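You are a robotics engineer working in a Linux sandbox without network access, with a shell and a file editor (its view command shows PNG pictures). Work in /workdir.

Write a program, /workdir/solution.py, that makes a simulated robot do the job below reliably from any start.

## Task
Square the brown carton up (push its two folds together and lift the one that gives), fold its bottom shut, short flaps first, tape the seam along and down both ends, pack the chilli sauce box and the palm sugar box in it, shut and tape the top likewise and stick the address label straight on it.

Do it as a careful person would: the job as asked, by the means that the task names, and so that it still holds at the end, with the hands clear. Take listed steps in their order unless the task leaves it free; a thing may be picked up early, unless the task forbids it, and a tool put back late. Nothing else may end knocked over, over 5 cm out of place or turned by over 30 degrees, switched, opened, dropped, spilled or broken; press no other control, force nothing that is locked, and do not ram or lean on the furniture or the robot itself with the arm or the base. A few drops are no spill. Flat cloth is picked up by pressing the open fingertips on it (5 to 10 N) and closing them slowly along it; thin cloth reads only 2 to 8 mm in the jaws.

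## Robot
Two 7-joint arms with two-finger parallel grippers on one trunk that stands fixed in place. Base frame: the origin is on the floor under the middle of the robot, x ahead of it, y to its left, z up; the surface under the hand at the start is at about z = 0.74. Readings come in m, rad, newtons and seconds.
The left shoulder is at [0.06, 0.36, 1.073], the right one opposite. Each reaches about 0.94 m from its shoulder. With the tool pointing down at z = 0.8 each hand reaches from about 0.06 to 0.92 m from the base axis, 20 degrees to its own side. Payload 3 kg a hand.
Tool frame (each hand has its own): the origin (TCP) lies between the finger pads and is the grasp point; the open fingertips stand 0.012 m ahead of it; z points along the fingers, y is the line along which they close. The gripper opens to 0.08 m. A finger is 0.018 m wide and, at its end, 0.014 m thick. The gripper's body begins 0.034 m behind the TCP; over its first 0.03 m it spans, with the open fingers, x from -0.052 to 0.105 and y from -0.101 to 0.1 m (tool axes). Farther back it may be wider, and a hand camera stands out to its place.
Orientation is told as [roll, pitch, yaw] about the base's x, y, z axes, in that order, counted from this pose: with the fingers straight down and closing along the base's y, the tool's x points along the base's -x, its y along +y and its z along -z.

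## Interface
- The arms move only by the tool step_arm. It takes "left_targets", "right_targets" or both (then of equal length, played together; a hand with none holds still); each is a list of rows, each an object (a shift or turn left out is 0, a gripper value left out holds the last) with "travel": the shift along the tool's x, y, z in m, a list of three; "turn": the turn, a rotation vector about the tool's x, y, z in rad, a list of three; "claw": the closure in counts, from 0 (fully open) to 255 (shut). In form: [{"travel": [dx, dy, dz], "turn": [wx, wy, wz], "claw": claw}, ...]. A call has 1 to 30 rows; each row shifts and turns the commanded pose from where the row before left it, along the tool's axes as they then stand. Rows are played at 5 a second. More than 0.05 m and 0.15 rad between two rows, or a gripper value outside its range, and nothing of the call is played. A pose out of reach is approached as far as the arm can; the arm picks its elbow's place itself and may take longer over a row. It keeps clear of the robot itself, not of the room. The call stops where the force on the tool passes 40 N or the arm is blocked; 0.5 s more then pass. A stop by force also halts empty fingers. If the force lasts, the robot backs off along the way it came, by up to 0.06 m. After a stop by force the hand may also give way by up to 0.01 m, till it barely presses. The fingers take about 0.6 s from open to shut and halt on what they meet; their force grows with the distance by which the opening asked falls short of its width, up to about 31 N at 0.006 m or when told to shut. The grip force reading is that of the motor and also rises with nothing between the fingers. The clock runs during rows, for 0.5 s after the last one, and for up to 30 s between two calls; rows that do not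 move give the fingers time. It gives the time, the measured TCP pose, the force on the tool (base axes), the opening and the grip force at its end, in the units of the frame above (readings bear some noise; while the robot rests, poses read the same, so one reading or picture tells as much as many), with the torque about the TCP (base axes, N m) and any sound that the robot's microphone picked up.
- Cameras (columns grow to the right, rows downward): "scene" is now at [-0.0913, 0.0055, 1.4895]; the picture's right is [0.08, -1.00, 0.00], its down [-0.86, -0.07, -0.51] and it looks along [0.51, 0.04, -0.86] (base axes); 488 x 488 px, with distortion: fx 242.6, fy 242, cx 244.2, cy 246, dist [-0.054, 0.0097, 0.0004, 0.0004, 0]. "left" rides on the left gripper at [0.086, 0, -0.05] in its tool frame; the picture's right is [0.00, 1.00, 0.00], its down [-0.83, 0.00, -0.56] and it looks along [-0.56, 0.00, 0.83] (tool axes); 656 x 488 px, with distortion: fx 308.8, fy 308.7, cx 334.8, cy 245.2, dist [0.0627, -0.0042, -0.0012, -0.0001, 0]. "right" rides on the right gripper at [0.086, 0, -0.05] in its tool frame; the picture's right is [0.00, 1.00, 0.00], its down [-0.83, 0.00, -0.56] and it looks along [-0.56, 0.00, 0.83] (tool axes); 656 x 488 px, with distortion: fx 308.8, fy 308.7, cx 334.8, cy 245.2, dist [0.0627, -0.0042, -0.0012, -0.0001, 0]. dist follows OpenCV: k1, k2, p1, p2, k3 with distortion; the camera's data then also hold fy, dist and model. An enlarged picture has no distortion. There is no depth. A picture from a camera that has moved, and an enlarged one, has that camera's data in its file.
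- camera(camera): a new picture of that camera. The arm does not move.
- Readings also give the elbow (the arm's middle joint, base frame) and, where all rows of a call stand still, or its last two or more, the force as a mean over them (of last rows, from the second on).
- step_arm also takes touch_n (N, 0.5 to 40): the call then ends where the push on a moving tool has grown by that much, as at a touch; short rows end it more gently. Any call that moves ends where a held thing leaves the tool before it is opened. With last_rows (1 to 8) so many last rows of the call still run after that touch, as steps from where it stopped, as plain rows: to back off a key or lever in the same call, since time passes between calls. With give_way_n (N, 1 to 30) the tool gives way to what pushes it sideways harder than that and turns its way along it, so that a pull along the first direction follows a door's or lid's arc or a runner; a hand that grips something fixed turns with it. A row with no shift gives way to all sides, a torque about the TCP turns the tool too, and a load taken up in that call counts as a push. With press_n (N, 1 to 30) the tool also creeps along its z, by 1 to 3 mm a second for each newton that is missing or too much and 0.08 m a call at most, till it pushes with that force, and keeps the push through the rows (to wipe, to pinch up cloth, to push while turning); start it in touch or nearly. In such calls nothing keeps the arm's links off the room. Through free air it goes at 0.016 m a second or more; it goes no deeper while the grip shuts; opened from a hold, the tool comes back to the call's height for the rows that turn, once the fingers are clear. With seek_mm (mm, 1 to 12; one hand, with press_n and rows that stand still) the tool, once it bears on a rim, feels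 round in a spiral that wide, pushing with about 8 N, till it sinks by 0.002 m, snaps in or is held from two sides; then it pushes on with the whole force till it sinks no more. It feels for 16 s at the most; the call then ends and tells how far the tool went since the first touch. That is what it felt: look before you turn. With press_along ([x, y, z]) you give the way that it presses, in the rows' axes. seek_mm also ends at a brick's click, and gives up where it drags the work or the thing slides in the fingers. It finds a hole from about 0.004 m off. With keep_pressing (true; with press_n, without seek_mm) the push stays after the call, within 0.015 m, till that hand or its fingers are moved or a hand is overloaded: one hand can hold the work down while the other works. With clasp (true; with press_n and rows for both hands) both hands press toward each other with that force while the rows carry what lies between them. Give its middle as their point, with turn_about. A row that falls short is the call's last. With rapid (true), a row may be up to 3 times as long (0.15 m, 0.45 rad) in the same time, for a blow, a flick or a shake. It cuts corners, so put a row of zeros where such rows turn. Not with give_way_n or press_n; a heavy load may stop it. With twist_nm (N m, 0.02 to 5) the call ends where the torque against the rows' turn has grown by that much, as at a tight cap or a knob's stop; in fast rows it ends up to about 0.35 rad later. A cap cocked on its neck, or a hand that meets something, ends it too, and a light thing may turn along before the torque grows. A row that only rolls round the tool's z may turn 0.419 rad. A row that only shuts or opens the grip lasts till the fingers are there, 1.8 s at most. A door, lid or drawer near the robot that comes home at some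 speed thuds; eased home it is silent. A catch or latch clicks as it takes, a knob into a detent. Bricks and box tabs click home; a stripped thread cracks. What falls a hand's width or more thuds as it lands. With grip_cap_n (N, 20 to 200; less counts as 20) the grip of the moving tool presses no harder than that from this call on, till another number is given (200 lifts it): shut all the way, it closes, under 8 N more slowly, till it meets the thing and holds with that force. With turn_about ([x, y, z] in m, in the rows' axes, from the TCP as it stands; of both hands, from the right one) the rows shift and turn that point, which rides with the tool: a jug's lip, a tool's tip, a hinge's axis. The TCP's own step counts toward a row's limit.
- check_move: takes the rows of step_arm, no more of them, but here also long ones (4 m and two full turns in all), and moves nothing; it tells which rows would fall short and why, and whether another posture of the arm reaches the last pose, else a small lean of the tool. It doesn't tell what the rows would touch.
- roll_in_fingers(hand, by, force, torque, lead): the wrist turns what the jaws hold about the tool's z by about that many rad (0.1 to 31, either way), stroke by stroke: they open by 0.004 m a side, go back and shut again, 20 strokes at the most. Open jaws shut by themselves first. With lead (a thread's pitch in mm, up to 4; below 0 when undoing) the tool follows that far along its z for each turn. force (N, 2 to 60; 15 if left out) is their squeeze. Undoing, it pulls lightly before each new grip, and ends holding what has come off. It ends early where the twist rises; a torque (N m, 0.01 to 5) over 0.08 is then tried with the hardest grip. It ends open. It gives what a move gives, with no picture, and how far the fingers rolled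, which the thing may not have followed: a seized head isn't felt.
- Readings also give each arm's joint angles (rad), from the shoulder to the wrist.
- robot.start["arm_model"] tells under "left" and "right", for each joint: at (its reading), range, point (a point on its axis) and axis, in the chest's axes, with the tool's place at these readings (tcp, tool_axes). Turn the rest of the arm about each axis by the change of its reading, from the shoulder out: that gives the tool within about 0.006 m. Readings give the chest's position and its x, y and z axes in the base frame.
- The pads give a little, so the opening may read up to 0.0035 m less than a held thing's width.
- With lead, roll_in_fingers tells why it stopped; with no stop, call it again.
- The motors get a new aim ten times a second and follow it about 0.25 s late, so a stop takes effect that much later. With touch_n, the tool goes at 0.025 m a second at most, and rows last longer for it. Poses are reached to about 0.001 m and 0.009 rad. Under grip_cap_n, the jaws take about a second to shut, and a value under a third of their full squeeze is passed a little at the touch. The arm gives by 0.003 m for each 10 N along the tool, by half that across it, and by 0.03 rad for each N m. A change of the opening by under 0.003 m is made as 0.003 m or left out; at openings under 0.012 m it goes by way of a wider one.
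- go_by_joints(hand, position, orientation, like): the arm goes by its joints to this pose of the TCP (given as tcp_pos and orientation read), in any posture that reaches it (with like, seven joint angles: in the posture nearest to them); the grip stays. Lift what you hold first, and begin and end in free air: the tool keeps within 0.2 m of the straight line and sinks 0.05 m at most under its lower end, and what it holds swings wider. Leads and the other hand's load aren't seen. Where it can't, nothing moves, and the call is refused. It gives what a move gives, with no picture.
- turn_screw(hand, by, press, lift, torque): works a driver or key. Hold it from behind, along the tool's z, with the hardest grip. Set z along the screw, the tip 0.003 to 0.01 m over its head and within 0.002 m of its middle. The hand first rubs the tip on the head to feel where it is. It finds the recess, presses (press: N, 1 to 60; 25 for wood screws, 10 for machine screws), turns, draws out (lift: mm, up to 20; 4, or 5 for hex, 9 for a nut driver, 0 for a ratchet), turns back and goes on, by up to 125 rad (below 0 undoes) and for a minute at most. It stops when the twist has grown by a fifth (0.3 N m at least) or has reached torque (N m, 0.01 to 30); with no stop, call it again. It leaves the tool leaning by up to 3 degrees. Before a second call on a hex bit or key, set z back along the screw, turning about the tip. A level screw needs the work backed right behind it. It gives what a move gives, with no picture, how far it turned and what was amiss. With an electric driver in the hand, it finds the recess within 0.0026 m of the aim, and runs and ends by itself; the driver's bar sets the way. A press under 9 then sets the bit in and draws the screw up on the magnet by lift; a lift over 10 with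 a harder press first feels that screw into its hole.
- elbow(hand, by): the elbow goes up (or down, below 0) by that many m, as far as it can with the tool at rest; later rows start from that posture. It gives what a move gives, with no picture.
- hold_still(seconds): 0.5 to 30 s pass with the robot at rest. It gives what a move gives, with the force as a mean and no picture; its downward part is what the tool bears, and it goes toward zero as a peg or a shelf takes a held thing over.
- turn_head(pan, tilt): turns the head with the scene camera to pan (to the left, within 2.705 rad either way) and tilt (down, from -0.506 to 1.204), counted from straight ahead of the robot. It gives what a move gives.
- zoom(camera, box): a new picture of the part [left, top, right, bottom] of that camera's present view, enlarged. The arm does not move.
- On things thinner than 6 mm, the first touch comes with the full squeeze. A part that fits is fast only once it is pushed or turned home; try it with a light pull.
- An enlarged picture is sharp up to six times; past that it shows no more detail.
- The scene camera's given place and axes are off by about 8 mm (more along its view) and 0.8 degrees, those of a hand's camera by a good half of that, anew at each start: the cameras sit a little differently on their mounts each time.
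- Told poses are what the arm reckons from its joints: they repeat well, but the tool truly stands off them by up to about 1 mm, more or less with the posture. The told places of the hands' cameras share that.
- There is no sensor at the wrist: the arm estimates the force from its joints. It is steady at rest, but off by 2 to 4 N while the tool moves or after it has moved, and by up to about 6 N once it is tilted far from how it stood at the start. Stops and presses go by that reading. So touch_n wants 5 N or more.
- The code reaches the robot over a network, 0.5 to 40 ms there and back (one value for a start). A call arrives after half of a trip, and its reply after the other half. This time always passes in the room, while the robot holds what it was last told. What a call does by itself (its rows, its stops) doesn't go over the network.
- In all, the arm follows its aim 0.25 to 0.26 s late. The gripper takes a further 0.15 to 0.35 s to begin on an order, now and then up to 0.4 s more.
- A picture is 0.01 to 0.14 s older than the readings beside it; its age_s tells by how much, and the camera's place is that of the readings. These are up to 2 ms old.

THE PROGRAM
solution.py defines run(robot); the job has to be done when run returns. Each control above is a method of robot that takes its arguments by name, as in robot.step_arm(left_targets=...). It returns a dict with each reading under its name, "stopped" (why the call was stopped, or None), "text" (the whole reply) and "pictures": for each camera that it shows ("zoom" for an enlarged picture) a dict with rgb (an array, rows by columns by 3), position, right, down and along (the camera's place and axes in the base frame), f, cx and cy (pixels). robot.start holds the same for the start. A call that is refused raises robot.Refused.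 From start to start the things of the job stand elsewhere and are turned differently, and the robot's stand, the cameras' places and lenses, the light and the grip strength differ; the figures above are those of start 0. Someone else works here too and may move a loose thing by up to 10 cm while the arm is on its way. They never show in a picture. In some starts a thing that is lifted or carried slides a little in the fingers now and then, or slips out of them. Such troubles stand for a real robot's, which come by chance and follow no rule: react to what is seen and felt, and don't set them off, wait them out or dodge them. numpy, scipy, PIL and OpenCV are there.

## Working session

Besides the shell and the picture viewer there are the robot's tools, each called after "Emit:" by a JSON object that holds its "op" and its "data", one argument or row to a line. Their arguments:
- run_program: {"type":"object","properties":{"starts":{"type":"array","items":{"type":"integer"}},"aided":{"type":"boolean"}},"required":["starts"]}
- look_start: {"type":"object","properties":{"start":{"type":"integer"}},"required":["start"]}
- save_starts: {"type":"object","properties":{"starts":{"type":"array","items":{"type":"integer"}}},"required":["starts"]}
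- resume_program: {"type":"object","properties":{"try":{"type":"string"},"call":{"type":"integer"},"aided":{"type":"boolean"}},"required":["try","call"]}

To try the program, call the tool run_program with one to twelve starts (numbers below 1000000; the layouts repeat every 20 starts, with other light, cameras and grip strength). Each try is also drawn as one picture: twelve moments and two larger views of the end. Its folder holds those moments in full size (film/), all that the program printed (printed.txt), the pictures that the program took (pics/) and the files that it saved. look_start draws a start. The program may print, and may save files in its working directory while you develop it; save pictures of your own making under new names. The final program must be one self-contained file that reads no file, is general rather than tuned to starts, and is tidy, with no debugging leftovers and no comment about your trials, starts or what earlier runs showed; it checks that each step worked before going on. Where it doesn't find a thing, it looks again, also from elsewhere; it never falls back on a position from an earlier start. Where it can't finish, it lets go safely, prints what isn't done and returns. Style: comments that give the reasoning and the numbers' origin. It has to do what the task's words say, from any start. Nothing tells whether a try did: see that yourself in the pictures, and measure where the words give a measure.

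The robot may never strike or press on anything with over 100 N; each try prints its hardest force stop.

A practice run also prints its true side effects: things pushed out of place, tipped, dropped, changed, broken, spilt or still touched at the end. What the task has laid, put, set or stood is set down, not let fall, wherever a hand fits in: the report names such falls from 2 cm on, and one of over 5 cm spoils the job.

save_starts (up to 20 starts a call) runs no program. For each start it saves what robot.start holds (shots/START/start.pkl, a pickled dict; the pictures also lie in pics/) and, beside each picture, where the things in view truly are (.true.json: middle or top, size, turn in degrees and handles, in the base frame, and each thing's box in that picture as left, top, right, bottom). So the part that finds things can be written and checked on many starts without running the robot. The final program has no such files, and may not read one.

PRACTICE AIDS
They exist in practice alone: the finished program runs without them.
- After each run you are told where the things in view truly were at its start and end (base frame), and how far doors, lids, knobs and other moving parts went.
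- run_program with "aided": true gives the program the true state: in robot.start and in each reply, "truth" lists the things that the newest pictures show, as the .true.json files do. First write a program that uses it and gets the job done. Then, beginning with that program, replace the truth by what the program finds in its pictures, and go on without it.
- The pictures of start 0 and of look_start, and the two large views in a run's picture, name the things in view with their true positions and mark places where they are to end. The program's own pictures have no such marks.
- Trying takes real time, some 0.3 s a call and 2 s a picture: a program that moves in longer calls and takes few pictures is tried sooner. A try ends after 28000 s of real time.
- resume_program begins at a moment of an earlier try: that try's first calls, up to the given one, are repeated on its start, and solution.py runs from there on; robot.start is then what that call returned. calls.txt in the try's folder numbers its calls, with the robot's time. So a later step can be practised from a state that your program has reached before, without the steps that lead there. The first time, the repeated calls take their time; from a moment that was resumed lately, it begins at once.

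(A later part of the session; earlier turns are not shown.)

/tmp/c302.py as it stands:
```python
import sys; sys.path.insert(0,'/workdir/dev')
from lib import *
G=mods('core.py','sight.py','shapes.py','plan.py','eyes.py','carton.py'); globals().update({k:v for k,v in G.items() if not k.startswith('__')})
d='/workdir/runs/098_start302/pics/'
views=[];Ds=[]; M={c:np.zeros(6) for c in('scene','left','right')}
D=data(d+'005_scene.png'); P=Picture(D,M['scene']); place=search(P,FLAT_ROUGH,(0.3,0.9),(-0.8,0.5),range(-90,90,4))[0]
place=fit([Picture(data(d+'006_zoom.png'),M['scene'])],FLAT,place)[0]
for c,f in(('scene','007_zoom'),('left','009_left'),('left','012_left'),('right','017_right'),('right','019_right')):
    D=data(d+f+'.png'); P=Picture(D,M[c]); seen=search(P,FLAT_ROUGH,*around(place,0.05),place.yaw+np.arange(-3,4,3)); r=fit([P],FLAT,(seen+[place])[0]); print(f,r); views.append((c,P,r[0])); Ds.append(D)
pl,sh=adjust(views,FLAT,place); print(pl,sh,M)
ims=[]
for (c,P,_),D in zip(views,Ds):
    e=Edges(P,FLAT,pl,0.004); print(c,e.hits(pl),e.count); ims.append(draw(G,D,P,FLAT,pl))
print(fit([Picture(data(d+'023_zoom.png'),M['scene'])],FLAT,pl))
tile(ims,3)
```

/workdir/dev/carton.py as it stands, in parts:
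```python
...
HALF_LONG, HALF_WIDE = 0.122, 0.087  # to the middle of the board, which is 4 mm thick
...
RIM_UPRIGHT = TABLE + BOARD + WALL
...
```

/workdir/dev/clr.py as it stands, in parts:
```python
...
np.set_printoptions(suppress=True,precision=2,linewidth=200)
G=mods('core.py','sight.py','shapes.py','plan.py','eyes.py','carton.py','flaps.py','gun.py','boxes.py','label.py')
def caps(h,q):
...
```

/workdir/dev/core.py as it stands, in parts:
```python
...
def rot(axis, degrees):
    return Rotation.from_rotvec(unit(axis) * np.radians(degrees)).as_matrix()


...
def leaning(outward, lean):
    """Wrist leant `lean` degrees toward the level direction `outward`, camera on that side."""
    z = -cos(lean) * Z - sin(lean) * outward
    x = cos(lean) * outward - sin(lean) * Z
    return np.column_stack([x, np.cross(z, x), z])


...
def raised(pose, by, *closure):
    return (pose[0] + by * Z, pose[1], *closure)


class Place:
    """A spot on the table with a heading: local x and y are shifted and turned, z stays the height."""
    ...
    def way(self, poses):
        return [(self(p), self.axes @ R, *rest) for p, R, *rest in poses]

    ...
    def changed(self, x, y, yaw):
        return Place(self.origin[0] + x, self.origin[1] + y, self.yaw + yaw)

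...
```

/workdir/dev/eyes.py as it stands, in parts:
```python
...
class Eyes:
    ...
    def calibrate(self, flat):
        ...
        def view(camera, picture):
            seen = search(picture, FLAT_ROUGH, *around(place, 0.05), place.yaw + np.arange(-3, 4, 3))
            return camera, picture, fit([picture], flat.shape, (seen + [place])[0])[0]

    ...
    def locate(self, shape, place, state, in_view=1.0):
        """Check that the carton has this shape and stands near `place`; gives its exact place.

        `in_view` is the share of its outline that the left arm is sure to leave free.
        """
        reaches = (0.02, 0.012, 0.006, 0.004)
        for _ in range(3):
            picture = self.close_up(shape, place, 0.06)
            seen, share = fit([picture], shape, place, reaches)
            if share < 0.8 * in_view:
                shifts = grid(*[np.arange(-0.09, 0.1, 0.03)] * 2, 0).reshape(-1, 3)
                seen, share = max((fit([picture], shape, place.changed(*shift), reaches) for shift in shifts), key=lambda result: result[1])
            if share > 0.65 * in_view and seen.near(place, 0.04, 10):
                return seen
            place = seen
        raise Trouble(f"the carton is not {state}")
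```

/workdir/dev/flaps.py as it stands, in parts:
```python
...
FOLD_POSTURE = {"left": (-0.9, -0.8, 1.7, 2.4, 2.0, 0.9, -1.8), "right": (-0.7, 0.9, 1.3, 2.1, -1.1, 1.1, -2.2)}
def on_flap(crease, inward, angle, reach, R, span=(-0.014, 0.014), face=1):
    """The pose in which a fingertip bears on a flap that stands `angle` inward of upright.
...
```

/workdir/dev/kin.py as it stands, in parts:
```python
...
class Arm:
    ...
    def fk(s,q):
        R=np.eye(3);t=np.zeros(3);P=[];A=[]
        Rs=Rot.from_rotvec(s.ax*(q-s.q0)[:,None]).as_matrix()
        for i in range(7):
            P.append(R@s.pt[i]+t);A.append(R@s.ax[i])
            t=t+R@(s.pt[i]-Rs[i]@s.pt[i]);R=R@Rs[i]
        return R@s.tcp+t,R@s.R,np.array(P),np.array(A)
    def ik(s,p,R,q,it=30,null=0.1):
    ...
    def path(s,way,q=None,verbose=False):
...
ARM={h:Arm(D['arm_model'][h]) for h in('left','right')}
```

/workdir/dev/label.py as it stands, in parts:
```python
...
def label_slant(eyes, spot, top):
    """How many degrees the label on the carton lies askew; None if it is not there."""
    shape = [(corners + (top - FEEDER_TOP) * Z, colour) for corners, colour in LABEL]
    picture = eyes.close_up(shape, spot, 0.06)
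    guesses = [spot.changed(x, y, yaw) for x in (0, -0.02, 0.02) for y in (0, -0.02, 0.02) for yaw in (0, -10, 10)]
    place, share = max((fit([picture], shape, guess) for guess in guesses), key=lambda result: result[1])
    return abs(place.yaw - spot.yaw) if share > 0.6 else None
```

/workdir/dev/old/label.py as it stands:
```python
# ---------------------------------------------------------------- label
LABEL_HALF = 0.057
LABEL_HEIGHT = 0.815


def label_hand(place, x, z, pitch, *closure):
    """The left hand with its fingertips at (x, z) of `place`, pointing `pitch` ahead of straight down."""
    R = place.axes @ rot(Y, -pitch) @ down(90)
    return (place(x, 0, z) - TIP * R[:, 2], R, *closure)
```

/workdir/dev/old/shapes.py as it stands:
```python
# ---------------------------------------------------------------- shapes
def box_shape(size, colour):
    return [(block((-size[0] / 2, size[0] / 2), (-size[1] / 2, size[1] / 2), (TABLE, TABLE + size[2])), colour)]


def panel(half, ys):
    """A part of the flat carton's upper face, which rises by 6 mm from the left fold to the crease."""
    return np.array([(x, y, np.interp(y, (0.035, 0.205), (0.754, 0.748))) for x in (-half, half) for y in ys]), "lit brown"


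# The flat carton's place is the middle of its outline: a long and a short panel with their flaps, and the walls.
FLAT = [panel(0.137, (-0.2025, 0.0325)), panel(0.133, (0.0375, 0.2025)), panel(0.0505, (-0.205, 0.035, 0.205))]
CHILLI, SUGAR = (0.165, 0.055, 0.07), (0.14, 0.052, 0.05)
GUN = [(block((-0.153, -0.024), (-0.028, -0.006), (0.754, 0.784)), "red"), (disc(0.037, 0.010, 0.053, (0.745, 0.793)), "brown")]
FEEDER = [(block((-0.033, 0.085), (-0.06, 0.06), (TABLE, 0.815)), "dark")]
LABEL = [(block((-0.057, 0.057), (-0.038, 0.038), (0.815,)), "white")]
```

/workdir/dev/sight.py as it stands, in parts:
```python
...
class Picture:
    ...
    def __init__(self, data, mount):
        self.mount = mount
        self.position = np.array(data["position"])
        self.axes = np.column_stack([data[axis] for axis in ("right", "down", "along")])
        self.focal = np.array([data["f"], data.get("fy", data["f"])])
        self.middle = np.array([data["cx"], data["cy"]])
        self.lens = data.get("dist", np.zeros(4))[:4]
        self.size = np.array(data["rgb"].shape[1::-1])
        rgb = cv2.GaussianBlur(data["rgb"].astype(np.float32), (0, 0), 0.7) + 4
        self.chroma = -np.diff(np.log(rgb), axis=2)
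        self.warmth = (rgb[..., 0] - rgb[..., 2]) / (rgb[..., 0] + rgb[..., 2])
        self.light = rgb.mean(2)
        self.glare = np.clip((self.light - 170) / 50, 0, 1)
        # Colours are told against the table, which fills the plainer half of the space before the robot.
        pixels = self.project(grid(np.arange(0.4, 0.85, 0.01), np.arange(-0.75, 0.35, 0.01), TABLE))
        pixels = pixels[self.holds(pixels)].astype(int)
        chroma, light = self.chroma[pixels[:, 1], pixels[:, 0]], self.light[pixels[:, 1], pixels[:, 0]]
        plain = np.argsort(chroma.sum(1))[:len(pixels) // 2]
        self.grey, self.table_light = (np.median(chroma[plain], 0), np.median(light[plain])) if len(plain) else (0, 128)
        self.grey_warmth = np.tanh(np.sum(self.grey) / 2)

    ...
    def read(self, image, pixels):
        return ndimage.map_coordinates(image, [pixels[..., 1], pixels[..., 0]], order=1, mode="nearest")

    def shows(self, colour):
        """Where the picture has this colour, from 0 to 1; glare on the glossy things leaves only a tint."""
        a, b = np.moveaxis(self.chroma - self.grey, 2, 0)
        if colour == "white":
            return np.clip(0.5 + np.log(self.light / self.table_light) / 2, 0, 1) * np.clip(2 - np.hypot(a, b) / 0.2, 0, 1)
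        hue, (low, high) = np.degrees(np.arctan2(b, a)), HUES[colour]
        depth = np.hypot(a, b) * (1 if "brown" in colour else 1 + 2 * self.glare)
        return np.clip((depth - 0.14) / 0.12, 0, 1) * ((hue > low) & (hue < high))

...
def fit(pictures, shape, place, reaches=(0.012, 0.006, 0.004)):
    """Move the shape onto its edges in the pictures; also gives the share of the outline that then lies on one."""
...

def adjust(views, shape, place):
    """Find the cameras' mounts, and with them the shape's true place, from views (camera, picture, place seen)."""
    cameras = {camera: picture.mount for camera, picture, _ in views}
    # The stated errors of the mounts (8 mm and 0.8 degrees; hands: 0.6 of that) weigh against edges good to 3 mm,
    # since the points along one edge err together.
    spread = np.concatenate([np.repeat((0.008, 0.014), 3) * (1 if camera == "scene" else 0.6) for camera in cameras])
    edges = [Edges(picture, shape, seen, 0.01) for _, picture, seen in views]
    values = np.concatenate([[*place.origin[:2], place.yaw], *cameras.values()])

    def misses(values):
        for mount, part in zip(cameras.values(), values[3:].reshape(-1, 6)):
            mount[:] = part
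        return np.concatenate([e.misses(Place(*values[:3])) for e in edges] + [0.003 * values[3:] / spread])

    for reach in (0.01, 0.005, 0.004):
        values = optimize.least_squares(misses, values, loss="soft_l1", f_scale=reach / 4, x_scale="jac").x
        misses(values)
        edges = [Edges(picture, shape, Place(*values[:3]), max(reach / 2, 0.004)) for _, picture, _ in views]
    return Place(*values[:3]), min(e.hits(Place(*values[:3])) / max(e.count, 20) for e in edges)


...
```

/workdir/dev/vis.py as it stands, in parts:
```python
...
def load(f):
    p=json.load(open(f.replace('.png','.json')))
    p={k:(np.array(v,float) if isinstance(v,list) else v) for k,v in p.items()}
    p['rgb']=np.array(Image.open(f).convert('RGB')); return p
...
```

```bash
cd /workdir/dev; python3 - <<'E'
import re
def sub(f,a,b):
    s=open(f).read(); assert s.count(a)==1,(f,a,s.count(a)); open(f,'w').write(s.replace(a,b))
sub('sight.py','''        self.glare = np.clip((self.light - 170) / 50, 0, 1)
''','''        self.glare = np.clip((self.light - 170) / 50, 0, 1)
        self.burnt = rgb[..., 0] > 250  # in full sun the red channel is cut off, which turns brown toward yellow
''')
sub('sight.py','''((hue > low) & (hue < high))''','''((hue > low) & (hue < high + 25 * self.burnt * ("brown" in colour)))''')
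sub('sight.py','''def adjust(views''','''def best_of(picture, shape, guesses, **how):
    return max((fit([picture], shape, guess, **how) for guess in guesses), key=lambda result: result[1])


def adjust(views''')
sub('eyes.py','''fit([picture], flat.shape, (seen + [place])[0])[0]''','''best_of(picture, flat.shape, [place, *seen])[0]''')
sub('eyes.py','''max((fit([picture], shape, place.changed(*shift), reaches) for shift in shifts), key=lambda result: result[1])''','''best_of(picture, shape, [place.changed(*shift) for shift in shifts], reaches=reaches)''')
sub('label.py','''max((fit([picture], shape, guess) for guess in guesses), key=lambda result: result[1])''','''best_of(picture, shape, guesses)''')
E
sed -i 's/r=fit(\[P\],FLAT,(seen+\[place\])\[0\]); print(f,r)/r=best_of(P,FLAT,[place,*seen]); print(f,seen,r)/; s/^place=fit.*/print(place); place=Place(0.5738,-0.1848,2.3)/' /tmp/c302.py; python3 /tmp/c302.py; grep -n 'fit(\[' *.py | grep -v 'set.py' | cut -c1-140
```

```text
(0.5680, -0.1800, 2.0 deg)
007_zoom [(0.5678, -0.1828, 5.3 deg)] ((0.5734, -0.1847, 2.2 deg), np.float64(0.6973293768545994))
009_left [(0.5718, -0.1908, 2.3 deg)] ((0.5742, -0.1917, 1.6 deg), np.float64(0.7619047619047619))
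012_left [(0.5558, -0.1948, -0.7 deg)] ((0.5826, -0.1946, 1.5 deg), np.float64(0.7142857142857143))
017_right [(0.5878, -0.1988, 2.3 deg)] ((0.5880, -0.1928, 1.1 deg), np.float64(0.7210682492581603))
019_right [(0.5678, -0.2028, 2.3 deg)] ((0.5808, -0.1962, 1.7 deg), np.float64(0.5870967741935483))
(0.5810, -0.1886, 1.9 deg) 0.9375 {'scene': array([-0.00236724, -0.00509383, -0.00584345,  0.00220054,  0.00474751,
        0.00610925]), 'left': array([ 0.00224602, -0.00310387,  0.00108657,  0.00107162,  0.00963758,
       -0.00248889]), 'right': array([ 0.00275425,  0.00379329, -0.00200635, -0.0002329 ,  0.0114597 ,
       -0.0023929 ])}
scene 318 337
left 315 336
left 293 298
right 325 336
right 307 314
((0.5812, -0.1887, 1.9 deg), np.float64(0.9881305637982196))
boxes.py:10:        return shape, *fit([picture], shape + hiding, place)
eyes.py:23:        fits = [(shape, *fit([picture], shape, place))]
eyes.py:25:            fits += [(other, *fit([picture], other, guess)) for other, rough in zip(self.shapes, self.roughs)
eyes.py:100:            if share > 0.6 and fit([self.close_up(flat.shape, place)], flat.shape, flat.place)[0].near(flat.place, 0.003, 1):
eyes.py:129:            seen, share = fit([picture], shape, place, reaches)
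gun.py:36:    grip, share = max((fit([picture], GUN, Grip(along, slant, arms.pose("right")), (0.015, 0.01, 0.005, 0.003))
job.py:175:            if fit([eyes.close_up(LABEL, self.label.place)], LABEL, self.label.place)[1] < 0.6:
sight.py:199:    return max((fit([picture], shape, guess, **how) for guess in guesses), key=lambda result: result[1])
xdrop.py:21:            t.shape=sh; t.place,share=fit([s.close_up(sh,P)],sh,P); seq.append('%s(%.2f,%.2f,%.0f)%.2f'%(NAMES[id(sh)][4:],*P.or
```

View /tmp/m.png

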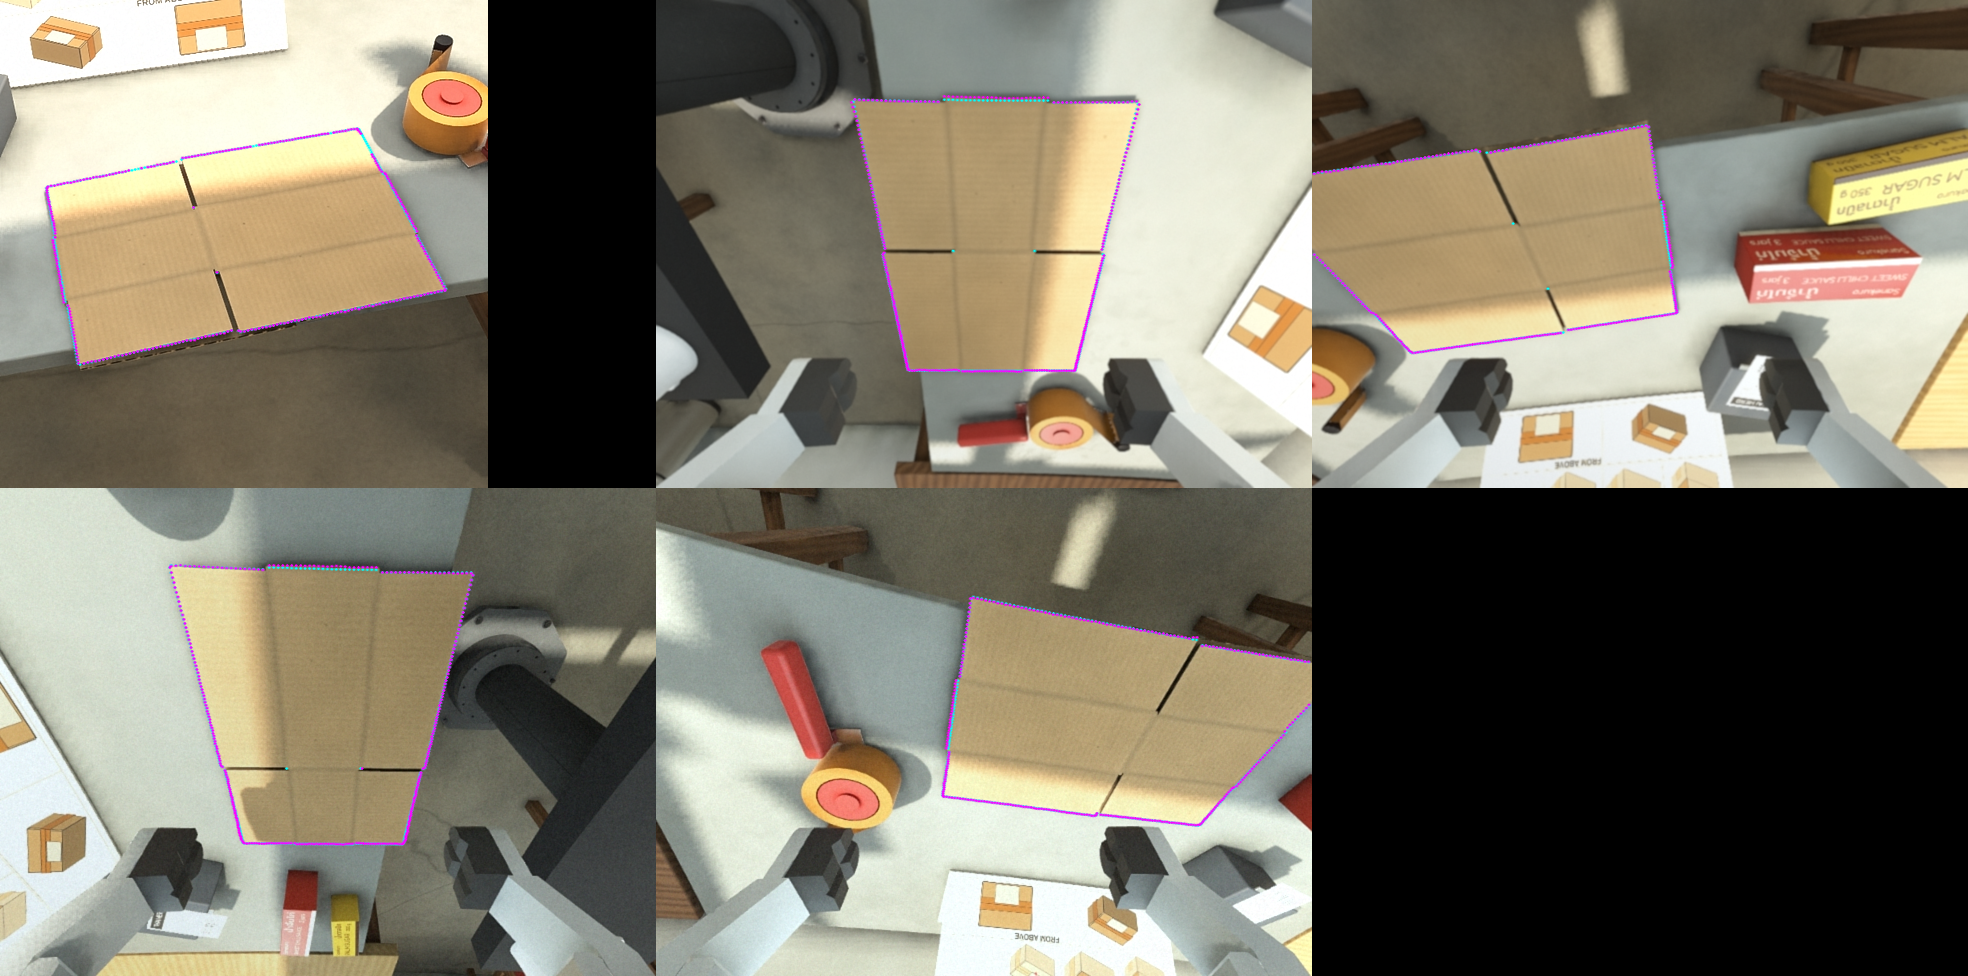

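```bash
cd /workdir; for f in runs/0[89]*/trace.txt; do grep -m1 '# find carton' $f | awk '{printf "%s ",$NF}'; done | tr ' ' '\n' | sort -n | tr '\n' ' '; echo; cat dev/findset.py; cat dev/ikset.py; cat dev/margins.py
```

```text
0.55 0.63 0.63 0.66 0.68 0.68 0.74 0.76 0.79 0.80 0.83 0.84 0.85 0.85 0.85 0.85 0.86 0.87 0.87 0.87 0.88 0.88 0.88 0.88 0.90 0.92 0.92 0.93 0.93 0.93 0.93 0.94 0.95 0.95 0.96 0.96 0.96 0.96 0.96 0.96 0.97 0.98 0.99 1.00 1.00 1.00 
import sys,re; sys.path.insert(0,'/workdir/dev')
from lib import *
G=mods('core.py','sight.py','shapes.py'); globals().update({k:v for k,v in G.items() if k[0]!='_'})
src=open('/workdir/dev/wrap.py').read(); exec(src[src.index('def true_place'):src.index('def err')])
TH={'flat carton':(FLAT_ROUGH,range(-90,90,4)),'tape gun':(GUN,range(-180,180,6)),'address label':(LABEL,range(-60,61,5)),'chilli sauce box':(box_shape(CHILLI,'red'),range(-90,90,5)),'palm sugar box':(box_shape(SUGAR,'yellow'),range(-90,90,5))}
def one(a):
    f,T,names=a; pic=Picture(data(f),np.zeros(6)); front,left=table_edges(pic); o=[]
    for n in names:
        Q=true_place(T,n)
        if not Q: o.append('?'); continue
        r=[i for i,P in enumerate(search(pic,TH[n][0],(front,front+.55),(left-1.2,left),TH[n][1])) if np.linalg.norm(P.origin-Q.origin)<0.04 and abs(wrap(P.yaw-Q.yaw,180))<8]
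        o.append(str(r[0]) if r else 'X')
    return f.split('/')[3]+'/'+f.split('/')[-1][:3]+':'+''.join(o)
if __name__=='__main__':
    names=[n for n in TH if len(sys.argv)<3 or sys.argv[2] in n]; jobs=[]
    for run in sorted(glob.glob('/workdir/runs/'+sys.argv[1])):
        try: T=pickle.load(open(run+'/truth.pkl','rb'))
        except Exception: continue
        zs=sorted(glob.glob(run+'/pics/*_scene.png'))[1:]; calls=[]
        for l in open(run+'/trace.txt'):
            w=l.split()
            if l.startswith('# STEP 1'): break
            if len(w)>1 and w[1]=='camera' and w[-1]=='scene': calls.append(int(w[0]))
        for k in {0,len(calls)-1}: jobs.append((zs[k],T[calls[k]][1],names))
    if sys.argv[1]=='shots': jobs=[('/workdir/shots/%d/pics/000_scene.png'%i,things('/workdir/shots/%d/pics/*.true.json'%i),names) for i in range(20)]
    from multiprocessing import Pool
    print(*Pool(2).map(one,jobs))
from lib import *
from kin import ARM
G=mods('core.py','sight.py','shapes.py','plan.py','eyes.py','carton.py','flaps.py','gun.py'); globals().update({k:v for k,v in G.items() if not k.startswith('__')})
L=pickle.load(open('layouts.pkl','rb')); W=pickle.load(open('works.pkl','rb')); np.set_printoptions(precision=2,suppress=True,linewidth=200)
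def way2(gun,carton,grip,px,py):
    toe=gun(*GUN_TOE[:2],TABLE+.0005); a=carton.local(toe); way=[]
    for pitch, swing, back, lift in (
            (0, 0, 0, 0), (10, 0, 0.3, 0), (18, 0.03, 0.7, 0), (26, 0.08, 1, 0), (33, 0.15, 1, 0), (40, 0.23, 1, 0), (48, 0.31, 1, 0), (55, 0.4, 1, 0),
            (62, 0.48, 1, 0), (69, 0.56, 1, 0.001), (76, 0.68, 1, 0.008), (83, 0.82, 1, 0.02), (90, 1, 1, 0.04)):
        axes = rot(Z, gun.yaw + swing * (carton.yaw + 180 - gun.yaw)) @ rot(Y, pitch); s=np.clip((pitch-18)/50,0,1)
        way.append(grip.hand(GUN_TOE, carton(a[0]+back*(px-a[0]),a[1]+s*(py-a[1]),a[2]+lift), axes))
    return way
def roll(carton,rim,pts): return carton.way([Grip().hand(ROLLER, np.array([0, y, rim + 2 * BOARD + z]),np.column_stack([(0, -sin(lean), -cos(lean)), (0, -cos(lean), sin(lean)), -X])) for y,z,lean in pts])
A=ARM['right']
if __name__=='__main__':
  for i in (0,1,2,6,7,10,12,14,17,19):
    gun=Place(*L[i]['gun']); c=Place(*W[i][1]); print(i,gun,c)
    for name,way in [('old',raising_way(gun,c.yaw,Grip()))]+[(p,way2(gun,c,Grip(),*p)) for p in((0.03,-.25),(0.08,-0.28))]:
        q,e=A.ik(*raised(way[0],.25),np.array(GUN_POSTURE),it=60,null=0)
        w,m,out=A.path([raised(way[0],.1)]+way+roll(c,RIM_UPRIGHT,[(-.166,-.04,-30),(-.14,-.04,-62)]),q)
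        print('   ',name,'err %.3f'%w,m,'elbow y max %.2f'%max(A.fk(o[1])[2][3][1] for o in out),'zmin %.2f'%min(A.fk(o[1])[2][3][2] for o in out))
import re,glob,sys,numpy as np,collections
lo=np.array([-2.86,-1.73,-2.86,0.10,-2.86,-0.58,-3.65]); hi=np.array([2.86,1.73,2.86,3.04,2.86,3.12,2.08])
D=collections.defaultdict(list)
for pat in sys.argv[1:]:
  for f in glob.glob('/workdir/runs/%s/trace.txt'%pat):
    st=f.split('start')[1].split('/')[0]; step=0
    for l in open(f):
        if l.startswith('# STEP'): step=int(l.split()[2])
        m=re.match(r'\d+ \d+ (?:step|go_b) (.*?) ?(\S+:\d+) [lr]\[',l)
        if not m: continue
        for h,q in re.findall(r' ([lr])\[[^]]*\] F\[[^]]*\] w\S+ q\[([^]]*)\]',l):
            q=np.array(q.split(),float); mg=np.minimum(q-lo,hi-q); D[(m.group(2),h)].append((mg.min(),int(mg.argmin())+1,q[5],st,step))
for k,v in sorted(D.items(),key=lambda kv:int(kv[0][0].split(':')[1])):
    bad=sorted(x for x in v if x[0]<0.35)
    if bad: print(k[0],k[1],'n=%d neg q6 %d'%(len(v),sum(x[2]<0.05 for x in v)),' '.join('%s/%d:q%d %.1f'%(x[3],x[4],x[1],x[0]) for x in bad[:6]))
```

```bash
cd /workdir; for s in 307 301 316; do grep -B1 -A0 'spread' runs/098_start$s/trace.txt | grep -v '^#\|zoom\|^--' | tail -4 | sed -e 's/F\[[^]]*\] w[0-9.]*//g' | cut -c1-220; done; cat dev/kin.py; python3 -c "
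import pickle;W=pickle.load(open('/workdir/dev/works.pkl','rb'));print([tuple(round(float(v),2) for v in W[i][1]) for i in range(20)])"
```

```text
275 485 step  spread:959 l[ 0.444 -0.052  0.918]  q[ 0.6  0.2  0.2  2.4 -0.5  0.   0.5] r[ 0.552 -0.03   0.921]  q[ 0.3  0.4  0.2  1.9  0.3  1.  -2.3] 
276 489 step  spread:962 l[ 0.352 -0.074  0.86 ]  q[ 1.7  0.5 -0.9  2.4 -1.4 -0.3  1.6] r[ 0.647 -0.006  0.862]  q[ 0.3  0.8  0.2  1.4  0.2  1.1 -2.2] 
277 490 step  spread:963 l[ 0.382 -0.066  0.915]  q[ 1.9  0.6 -1.2  2.2 -1.8 -0.6  2.1] r[ 0.616 -0.014  0.916]  q[ 0.3  0.6  0.2  1.6  0.2  1.1 -2.2] 
278 491 step  spread:966 l[ 0.382 -0.066  0.923]  q[ 1.9  0.6 -1.3  2.2 -1.8 -0.6  2.1] r[ 0.616 -0.014  0.936]  q[ 0.3  0.6  0.2  1.6  0.2  1.2 -2.2] 
257 455 step  spread:959 l[ 0.448 -0.089  0.916]  q[ 0.6  0.3  0.2  2.3 -0.6  0.1  0.6] r[ 0.556 -0.07   0.918]  q[ 0.3  0.4  0.1  2.   0.3  1.  -2.3] 
258 458 step  spread:962 l[ 0.354 -0.112  0.86 ]  q[ 1.2  0.4 -0.3  2.3 -1.2 -0.1  1.3] r[ 0.651 -0.046  0.86 ]  q[ 0.3  0.7  0.1  1.5  0.2  1.1 -2.3] 
259 460 step  spread:963 l[ 0.385 -0.104  0.914]  q[ 0.8  0.2  0.1  2.4 -0.8  0.1  0.8] r[ 0.619 -0.053  0.914]  q[ 0.3  0.6  0.2  1.7  0.2  1.1 -2.3] 
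260 461 step  spread:966 l[ 0.386 -0.105  0.993]  q[ 0.6  0.   0.3  2.4 -0.3  0.2  0.4] r[ 0.619 -0.054  0.994]  q[ 0.3  0.5  0.2  1.6  0.2  1.3 -2.3] 
272 473 step  spread:959 l[ 0.45  -0.114  0.918]  q[ 0.5  0.3  0.3  2.2 -0.9  0.2  0.9] r[ 0.554 -0.086  0.919]  q[ 0.3  0.4  0.2  2.   0.2  1.1 -2.4] 
273 477 step  spread:962 l[ 0.359 -0.147  0.862]  q[ 0.8  0.4  0.1  2.2 -1.3  0.2  1.5] r[ 0.645 -0.053  0.861]  q[ 0.3  0.7  0.2  1.5  0.2  1.1 -2.4] 
274 478 step  spread:963 l[ 0.389 -0.136  0.914]  q[ 0.7  0.3  0.3  2.3 -1.   0.2  1.1] r[ 0.616 -0.064  0.915]  q[ 0.3  0.6  0.2  1.7  0.2  1.2 -2.4] 
275 480 step  spread:966 l[ 0.39  -0.136  0.995]  q[ 0.5  0.1  0.4  2.3 -0.6  0.3  0.8] r[ 0.616 -0.064  0.996]  q[ 0.2  0.5  0.2  1.6  0.2  1.3 -2.3] 
import numpy as np, pickle, sys
sys.path.insert(0,'/workdir/dev')
from base import *
class Arm:
    def __init__(s,m,chest=np.array([0,0,1.073])):
        s.q0=np.array(m['at']); s.lim=np.array(m['range']); s.pt=np.array(m['point'])+chest
        s.ax=np.array([unit(a) for a in m['axis']]); s.tcp=np.array(m['tcp'])+chest; s.R=np.array(m['tool_axes']).T
        u,_,v=np.linalg.svd(s.R); s.R=u@v
    def fk(s,q):
        R=np.eye(3);t=np.zeros(3);P=[];A=[]
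        Rs=Rot.from_rotvec(s.ax*(q-s.q0)[:,None]).as_matrix()
        for i in range(7):
            P.append(R@s.pt[i]+t);A.append(R@s.ax[i])
            t=t+R@(s.pt[i]-Rs[i]@s.pt[i]);R=R@Rs[i]
        return R@s.tcp+t,R@s.R,np.array(P),np.array(A)
    def ik(s,p,R,q,it=30,null=0.1):
        q=q.copy(); mid=s.lim.mean(1); half=(s.lim[:,1]-s.lim[:,0])/2
        for k in range(it):
            p0,Ra,P,A=s.fk(q)
            e=np.r_[p-p0,0.3*Rot.from_matrix(R@Ra.T).as_rotvec()]
            J=np.r_[np.cross(A,p0-P).T,0.3*A.T]
            Ji=J.T@np.linalg.inv(J@J.T+1e-4*np.eye(6))
            u=(q-mid)/half
            g=-null*u**5/half*(k<it-6)*3
            dq=Ji@e+(np.eye(7)-Ji@J)@g
            q=np.clip(q+dq*min(1,0.3/max(1e-9,np.abs(dq).max())),s.lim[:,0],s.lim[:,1])
            if k>8 and np.linalg.norm(e)<1e-4 and np.abs(dq).max()<2e-3: break
        p0,Ra,P,A=s.fk(q)
        return q,np.linalg.norm(p-p0)+0.3*Rot.from_matrix(R@Ra.T).magnitude()
    def margin(s,q): return np.minimum(q-s.lim[:,0],s.lim[:,1]-q)
    def path(s,way,q=None,verbose=False):
        q=s.q0.copy() if q is None else q; p0,Ra,_,_=s.fk(q); worst=0; mm=np.ones(7)*9; out=[]
        for p,R in [w[:2] for w in way]:
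            rv=Rot.from_matrix(Ra.T@R).as_rotvec(); n=int(max(np.linalg.norm(p-p0)/0.06,np.linalg.norm(rv)/0.25))+1; w=0
            for j in range(1,n+1):
                q,e=s.ik(p0+(p-p0)*j/n,Ra@Rot.from_rotvec(rv*j/n).as_matrix(),q); w=max(w,e); mm=np.minimum(mm,s.margin(q))
            p0,Ra=p,R; out.append((w,q.copy())); worst=max(worst,w)
            if verbose: print('  p',np.round(p,3),'err %.3f'%w,'q',np.round(q,2),'elbow',np.round(s.fk(q)[2][3],2))
        return worst,mm,out
D=pickle.load(open('/workdir/shots/4/start.pkl','rb'))
ARM={h:Arm(D['arm_model'][h]) for h in('left','right')}
[(0.45, -0.08, 15.0), (0.52, -0.08, 15.0), (0.59, -0.08, 15.0), (0.56, -0.08, 15.0), (0.55, -0.08, 15.0), (0.55, -0.08, 15.0), (0.6, -0.09, 20.0), (0.5, -0.04, 15.0), (0.5, -0.04, 15.0), (0.49, -0.08, 15.0), (0.53, -0.08, 15.0), (0.55, -0.08, 15.0), (0.43, -0.08, 15.0), (0.49, -0.08, 15.0), (0.5, -0.08, 15.0), (0.53, -0.08, 15.0), (0.49, -0.09, 20.0), (0.48, -0.16, 20.0), (0.45, -0.08, 15.0), (0.46, -0.23, 20.0)]
```

```bash
cd /workdir/dev; cat > /tmp/sp.py <<'E'
import sys; sys.path.insert(0,'/workdir/dev')
from ikset import *
A=ARM['left']; rim=RIM_UPRIGHT
near=[on_flap(np.array([-HALF_WIDE,0,rim]),X,a,r,leaning(rot(Z,-60)@-X,28),face=-1) for a,r in ((16,0.072),(0,0.07),(-40,0.066),(-90,0.062),(-40,0.066))]
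for w in((0.435,-0.08,15),(0.5,-0.04,15),(0.6,-0.09,20),(0.46,-0.23,20)):
    c=Place(*w); way=c.way([raised(near[0],0.07)]+near+[raised(near[-1],0.08)]); print(w)
    for like in ((0.6,0.2,0.2,2.4,-0.5,0.1,0.5),FOLD_POSTURE['left'],(-0.4,0.5,1.0,2.3,-1.6,0.6,1.0),(-0.4,0.8,1.2,2.3,-1.6,0.6,1.0),(0.9,0.6,-0.5,2.3,1.6,0.6,-1.5)):
        q,e=A.ik(*way[0],np.array(like),it=80,null=0); wv,m,out=A.path(way,q)
        print('  ',q,'err %.3f'%wv,'margin',m,'q6',np.array([o[1][5] for o in out]).min().round(2),'elbow',A.fk(out[3][1])[2][3])
E
python3 /tmp/sp.py
```

```text
(0.435, -0.08, 15)
   [ 0.62  0.    0.3   2.49 -0.36  0.18  0.47] err 0.000 margin [1.9  1.43 2.56 0.51 1.3  0.63 0.34] q6 0.06 elbow [0.14 0.26 1.37]
   [-0.6  -0.87  1.56  2.37  1.38  0.68 -0.71] err 0.000 margin [2.12 0.83 0.91 0.6  1.15 1.01 2.59] q6 0.44 elbow [-0.1   0.16  1.27]
   [-0.61  0.29  1.51  2.41 -1.01  0.36  0.93] err 0.000 margin [2.25 1.27 1.36 0.49 1.16 0.77 0.38] q6 0.19 elbow [0.19 0.29 1.36]
   [-0.62  0.61  1.57  2.37 -1.34  0.63  1.1 ] err 0.000 margin [2.14 1.12 1.12 0.58 1.1  0.96 0.41] q6 0.42 elbow [0.24 0.33 1.34]
   [ 1.9   0.   -0.98  2.49 -0.35  0.18  0.47] err 0.000 margin [0.84 1.36 1.85 0.47 2.16 0.41 1.23] q6 -0.16 elbow [0.08 0.23 1.37]
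(0.5, -0.04, 15)
   [ 0.37  0.03  0.43  2.47 -0.12  0.16  0.12] err 0.000 margin [1.83 1.41 2.43 0.49 1.19 0.53 0.34] q6 -0.04 elbow [0.15 0.27 1.37]
   [-0.78 -0.86  1.57  2.34  1.43  0.74 -0.88] err 0.000 margin [1.94 0.86 0.92 0.61 1.07 1.06 2.63] q6 0.48 elbow [-0.06  0.14  1.28]
   [-0.69  0.37  1.44  2.38 -1.01  0.35  0.77] err 0.000 margin [1.96 1.23 1.11 0.55 1.1  0.79 0.5 ] q6 0.22 elbow [0.21 0.32 1.36]
   [-0.72  0.64  1.52  2.35 -1.3   0.58  0.92] err 0.000 margin [2.07 1.06 1.2  0.59 1.05 1.   0.56] q6 0.42 elbow [0.26 0.36 1.33]
   [ 1.65  0.04 -0.83  2.47  0.05  0.16 -0.  ] err 0.000 margin [0.18 1.39 1.19 0.48 2.01 0.36 2.07] q6 -0.21 elbow [0.1  0.23 1.37]
(0.6, -0.09, 20)
   [ 0.47  0.32  0.28  2.06 -0.33  0.3   0.32] err 0.000 margin [1.92 1.23 2.58 0.88 2.17 0.59 1.24] q6 0.02 elbow [0.2  0.23 1.33]
   [-1.18 -0.99  1.74  1.96  1.41  0.83 -0.73] err 0.000 margin [1.6  0.71 0.84 0.98 1.25 1.13 2.69] q6 0.56 elbow [0.   0.08 1.23]
   [-0.3   0.67  1.15  1.98 -1.16  0.6   0.81] err 0.000 margin [2.57 1.01 1.72 0.95 1.35 1.   0.77] q6 0.43 elbow [0.29 0.31 1.3 ]
   [-0.37  0.8   1.27  1.96 -1.29  0.71  0.86] err 0.000 margin [2.51 0.93 1.63 0.96 1.3  1.06 0.77] q6 0.49 elbow [0.31 0.33 1.29]
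   [ 1.53  0.43 -0.77  2.04  0.63  0.35 -0.36] err 0.000 margin [1.11 1.15 1.98 0.89 1.96 0.64 2.26] q6 0.06 elbow [0.11 0.15 1.32]
(0.46, -0.23, 20)
   [ 0.89  0.38  0.17  1.93 -0.55  0.43  0.79] err 0.000 margin [1.59 1.13 2.7  1.08 2.15 0.82 0.93] q6 0.24 elbow [0.16 0.16 1.31]
   [-0.94 -1.06  1.77  1.86  1.26  0.79 -0.3 ] err 0.000 margin [1.85 0.61 0.81 1.14 1.55 1.11 2.21] q6 0.54 elbow [-0.06  0.09  1.2 ]
   [ 0.1   0.72  1.12  1.86 -1.26  0.78  1.14] err 0.000 margin [2.17 1.03 1.79 1.12 1.59 1.05 0.63] q6 0.47 elbow [0.24 0.2  1.29]
   [ 0.04  0.83  1.24  1.85 -1.37  0.88  1.17] err 0.000 margin [2.24 0.96 1.69 1.12 1.51 1.09 0.62] q6 0.51 elbow [0.26 0.21 1.28]
   [ 1.9   0.57 -0.89  1.93  0.51  0.42  0.07] err 0.000 margin [1.   1.01 2.02 1.05 2.38 0.76 1.62] q6 0.18 elbow [0.05 0.12 1.29]
```

```bash
cd /workdir; for s in 305 307 301; do echo $s; grep 'gun\|lay_strip' runs/098_start$s/trace.txt | grep ' r\[' | awk '{k=$4 $5} k!=p||/0\.1|1\.[01]/{print} {p=k}' | head -12 | sed -e 's/F\[[^]]*\] w[0-9.]*//g' | cut -c1-120; done; python3 dev/margins.py '098*' | cut -c1-170
```

```text
305
148 230 go_b grip_gun approach:675 r[ 0.536 -0.552  1.024]  q[-0.4 -0.2 -0.   2.5  1.3  0.4  1.5] 
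149 231 step grip_gun approach:675 r[ 0.535 -0.553  0.914]  q[-0.3  0.1 -0.   2.5  1.8  0.4  0.9] 
151 234 step fetch_gun grip_gun:1087 r[ 0.531 -0.554  0.809]  q[-0.4  0.4 -0.   2.4  2.1  0.5  0.5] 
152 236 step fetch_gun grip_gun:1088 r[ 0.531 -0.555  0.775]  q[-0.4  0.5 -0.   2.3  2.2  0.5  0.4] 
154 244 step strip fetch_gun:1455 r[ 0.672 -0.547  1.011]  q[-0.4  0.2  0.1  2.3 -0.4 -0.   0.4] 
155 246 step strip fetch_gun:1455 r[ 0.66  -0.558  1.03 ]  q[-1.7  0.6  1.3  2.3 -0.4  0.1 -0.5] 
157 250 step lay_strip roll:1158 r[ 0.638 -0.448  0.974]  q[-1.7  1.3  1.4  2.3 -0.1  0.4 -0.3] 
158 252 step lay_strip roll:1158 r[ 0.636 -0.439  0.974]  q[-1.7  1.3  1.4  2.3 -0.1  0.4 -0.3] 
159 252 step lay_strip roll:1158 r[ 0.635 -0.438  0.973]  q[-1.7  1.3  1.4  2.3 -0.1  0.3 -0.3] 
160 253 step lay_strip roll:1158 r[ 0.634 -0.436  0.974]  q[-1.7  1.3  1.4  2.3 -0.1  0.3 -0.3] 
161 254 step lay_strip roll:1158 r[ 0.635 -0.436  0.974]  q[-1.7  1.3  1.4  2.3 -0.1  0.3 -0.3] 
162 254 step lay_strip roll:1158 r[ 0.634 -0.435  0.974]  q[-1.7  1.3  1.4  2.3 -0.1  0.3 -0.3]  heard: rip
307
154 238 go_b grip_gun approach:675 r[ 0.556 -0.458  1.024]  q[ 0.  -0.2 -0.1  2.6  1.5  0.   1.6] 
155 239 step grip_gun approach:675 r[ 0.555 -0.457  0.914]  q[ 0.   0.1 -0.1  2.4  2.4  0.2  0.6] 
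157 241 step fetch_gun grip_gun:1087 r[ 0.55  -0.455  0.809]  q[ 0.   0.4 -0.2  2.4  2.6  0.4  0.4] 
158 242 step fetch_gun grip_gun:1088 r[ 0.55  -0.456  0.774]  q[ 0.   0.5 -0.2  2.4  2.6  0.5  0.4] 
160 251 step strip fetch_gun:1455 r[ 0.682 -0.486  1.011]  q[-0.   0.2 -0.3  2.3 -0.8  0.   0.9] 
161 253 step strip fetch_gun:1455 r[ 0.672 -0.496  1.029]  q[-1.6  0.5  1.3  2.3 -0.6 -0.  -0.2] 
163 256 step lay_strip roll:1158 r[ 0.58  -0.409  0.973]  q[-1.9  1.4  1.4  2.6 -0.3  0.2 -0.1] 
164 258 step lay_strip roll:1158 r[ 0.578 -0.4    0.973]  q[-1.9  1.4  1.4  2.6 -0.3  0.2 -0.1] 
165 258 step lay_strip roll:1158 r[ 0.578 -0.399  0.973]  q[-1.9  1.4  1.4  2.6 -0.3  0.2 -0.1] 
166 259 step lay_strip roll:1158 r[ 0.577 -0.397  0.974]  q[-1.9  1.4  1.4  2.6 -0.3  0.2 -0.1] 
167 260 step lay_strip roll:1158 r[ 0.578 -0.396  0.974]  q[-1.8  1.4  1.4  2.6 -0.3  0.2 -0.1] 
168 261 step lay_strip roll:1158 r[ 0.577 -0.395  0.973]  q[-1.8  1.4  1.4  2.6 -0.3  0.2 -0.1] 
301
137 216 go_b grip_gun approach:675 r[ 0.617 -0.536  1.024]  q[ 1.1  0.5 -1.6  2.3  1.5  0.9  1.3] 
138 217 step grip_gun approach:675 r[ 0.616 -0.536  0.913]  q[ 0.8  0.6 -1.2  2.3  1.8  0.9  1.1] 
140 220 step fetch_gun grip_gun:1087 r[ 0.612 -0.538  0.808]  q[ 0.6  0.8 -1.   2.2  2.1  1.   0.9] 
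141 222 step fetch_gun grip_gun:1088 r[ 0.612 -0.537  0.775]  q[ 0.5  0.9 -0.9  2.2  2.1  1.   0.9] 
143 230 step strip fetch_gun:1455 r[ 0.672 -0.488  1.029]  q[ 0.3  0.1 -0.5  2.2  1.5  0.3 -1.7] 
145 234 step lay_strip roll:1158 r[ 0.582 -0.451  0.974]  q[ 0.2  0.2 -0.7  2.4  1.6  1.3 -1.3] 
152 242 step lay_strip roll:1158 r[ 0.576 -0.436  1.012]  q[ 0.2  0.  -0.7  2.4  1.5  1.2 -1.2]  heard: rip, rip
153 247 step lay_strip roll:1158 r[ 0.523 -0.206  1.184]  q[-0.2 -0.6  0.5  2.6  0.4  0.3 -0.2]  heard: rip
154 248 step lay_strip roll:1158 r[ 0.522 -0.205  1.183]  q[-0.2 -0.6  0.5  2.6  0.4  0.3 -0.2] 
155 250 step lay_strip roll:1158 r[ 0.51  -0.155  1.183]  q[-0.2 -0.6  0.7  2.6  0.4  0.3 -0.1]  heard: rip
157 256 step lay_strip roll:1158 r[0.471 0.011 1.182]  q[-0.4 -0.7  1.1  2.4  0.4  0.4  0.3]  heard: rip, rip, rip
158 260 step lay_strip roll:1158 r[ 0.556 -0.351  1.196]  q[ 0.  -0.5 -0.   2.5  0.7  0.4 -0.7]  heard: snap
withdraw:235 r n=192 neg q6 3 319/3:q1 -0.0 319/8:q1 -0.0 319/8:q1 -0.0 307/3:q7 -0.0 307/3:q7 -0.0 309/3:q1 0.1
withdraw:235 l n=180 neg q6 10 307/4:q6 -0.0 319/7:q6 -0.0 319/8:q4 0.1 316/8:q4 0.1 301/2:q6 0.2 316/7:q6 0.2
look_down:618 r n=37 neg q6 0 309/0:q4 0.3 313/0:q4 0.3
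approach:675 l n=40 neg q6 0 309/0:q4 0.3 309/6:q4 0.3
open_sleeve:830 l n=140 neg q6 40 301/1:q6 0.3 301/1:q6 0.3 307/1:q6 0.3 308/1:q6 0.3 308/1:q6 0.3 309/1:q6 0.3
open_sleeve:834 l n=10 neg q6 10 316/1:q4 0.3
level_hands:855 l n=19 neg q6 0 316/4:q4 0.1 319/4:q5 0.2 301/4:q4 0.2 308/4:q4 0.2 309/4:q4 0.2 307/4:q4 0.2
tip_over:867 l n=140 neg q6 0 319/4:q5 0.1 319/4:q5 0.1 319/4:q5 0.1 319/4:q5 0.1 319/4:q5 0.1 316/4:q4 0.1
tip_over:876 l n=28 neg q6 0 319/4:q5 0.3 319/4:q5 0.3
tip_over:877 l n=28 neg q6 0 319/4:q5 0.3 319/4:q5 0.3
tip_over:880 l n=28 neg q6 0 319/4:q5 0.3
stand_upright:895 l n=9 neg q6 0 319/4:q5 0.3
swivel:911 l n=54 neg q6 0 316/8:q1 0.1 301/8:q1 0.2 309/8:q1 0.2 303/3:q1 0.2 305/3:q1 0.2 315/3:q1 0.2
swivel:911 r n=54 neg q6 0 319/3:q4 0.0 319/8:q4 0.1 319/8:q4 0.1 319/3:q4 0.1 301/3:q4 0.2 307/3:q4 0.2
swivel:912 l n=54 neg q6 0 316/8:q1 0.1 301/8:q1 0.2 309/8:q1 0.2 303/3:q1 0.2 305/3:q1 0.2 315/3:q1 0.2
swivel:912 r n=54 neg q6 0 319/3:q4 0.0 319/8:q4 0.1 319/3:q4 0.1 319/8:q4 0.2 307/3:q4 0.2 309/3:q4 0.2
swivel:914 l n=54 neg q6 1 316/8:q1 0.1 308/8:q1 0.2 301/8:q1 0.2 309/8:q1 0.2 303/3:q1 0.3 305/3:q1 0.3
swivel:916 l n=54 neg q6 2 316/8:q1 0.1 301/8:q1 0.2 309/8:q1 0.2 303/3:q1 0.3 308/8:q1 0.3 308/8:q4 0.3
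swivel:917 l n=54 neg q6 0 316/8:q1 0.3 308/8:q4 0.3 308/3:q4 0.3 307/3:q4 0.3
spread:959 l n=19 neg q6 2 307/1:q4 0.3 308/1:q4 0.3
spread:961 l n=10 neg q6 0 307/1:q4 0.3 308/1:q4 0.3
spread:962 l n=19 neg q6 7 307/4:q6 0.3 307/1:q4 0.3 308/1:q4 0.3
spread:963 l n=19 neg q6 5 307/4:q6 -0.0 307/1:q4 0.3 308/1:q4 0.3
spread:965 l n=10 neg q6 0 307/1:q4 0.3 308/1:q4 0.3
spread:966 l n=19 neg q6 1 307/4:q6 -0.0
shut_flaps:979 l n=18 neg q6 0 319/2:q4 0.2 319/7:q4 0.2 308/7:q4 0.2 309/2:q4 0.2 316/7:q4 0.2 316/2:q4 0.2
shut_flaps:980 l n=18 neg q6 0 319/7:q5 0.3 308/2:q4 0.3 316/7:q4 0.3 307/2:q4 0.3 316/2:q4 0.3
shut_flaps:980 r n=18 neg q6 0 309/7:q2 0.3
shut_flaps:981 l n=18 neg q6 0 319/7:q5 0.2
shut_flaps:981 r n=18 neg q6 0 309/7:q2 0.3
shut_flaps:982 l n=18 neg q6 0 319/7:q5 0.2 319/2:q5 0.3 316/7:q5 0.3
shut_flaps:982 r n=18 neg q6 0 309/7:q2 0.3
shut_flaps:991 l n=18 neg q6 1 301/7:q5 0.2 303/7:q5 0.3 305/7:q5 0.3 309/7:q5 0.3 315/7:q5 0.3 308/7:q5 0.3
shut_flaps:995 l n=18 neg q6 1 319/7:q3 0.2 301/7:q5 0.3 309/7:q5 0.3
shut_flaps:1002 r n=18 neg q6 0 309/7:q2 0.3
shut_flaps:1003 r n=18 neg q6 0 309/7:q2 0.3
shut_flaps:1004 r n=18 neg q6 0 309/7:q2 0.3
shut_flaps:1006 l n=18 neg q6 2 319/7:q6 0.2
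shut_flaps:1009 r n=17 neg q6 0 309/7:q2 0.3
grip_gun:1087 r n=40 neg q6 0 307/3:q5 0.3 307/3:q5 0.3
grip_gun:1088 r n=80 neg q6 0 307/3:q5 0.2 307/3:q5 0.3 307/3:q5 0.3 307/3:q5 0.3
put_gun:1097 r n=72 neg q6 24 305/3:q6 -0.0 308/8:q7 -0.0 308/3:q7 -0.0 307/3:q7 -0.0 305/3:q6 0.1 305/8:q6 0.1
tilt_gun:1130 r n=4 neg q6 0 316/8:q2 0.3
roll:1158 r n=501 neg q6 15 303/8:q3 -0.0 303/8:q3 -0.0 303/8:q3 -0.0 305/8:q3 -0.0 308/8:q3 -0.0 309/8:q3 -0.0
lay_strip:1184 l n=18 neg q6 0 319/8:q4 0.0 316/8:q4 0.0 301/8:q4 0.1 308/8:q4 0.1 309/8:q4 0.1 319/3:q4 0.1
grip_box:1227 l n=40 neg q6 0 309/0:q4 0.3 309/6:q4 0.3
grip_box:1228 l n=40 neg q6 0 309/6:q4 0.3
grip_box:1229 l n=38 neg q6 0 309/6:q4 0.3
park_box:1246 l n=19 neg q6 0 309/0:q4 0.3
park_box:1248 l n=18 neg q6 0 309/0:q4 0.3
park_box:1249 l n=18 neg q6 0 309/0:q4 0.3
tidy_gun:1459 r n=49 neg q6 24 305/3:q6 -0.0 305/8:q6 -0.0 303/3:q6 0.1 305/3:q6 0.1 305/8:q6 0.1 303/3:q6 0.2
```

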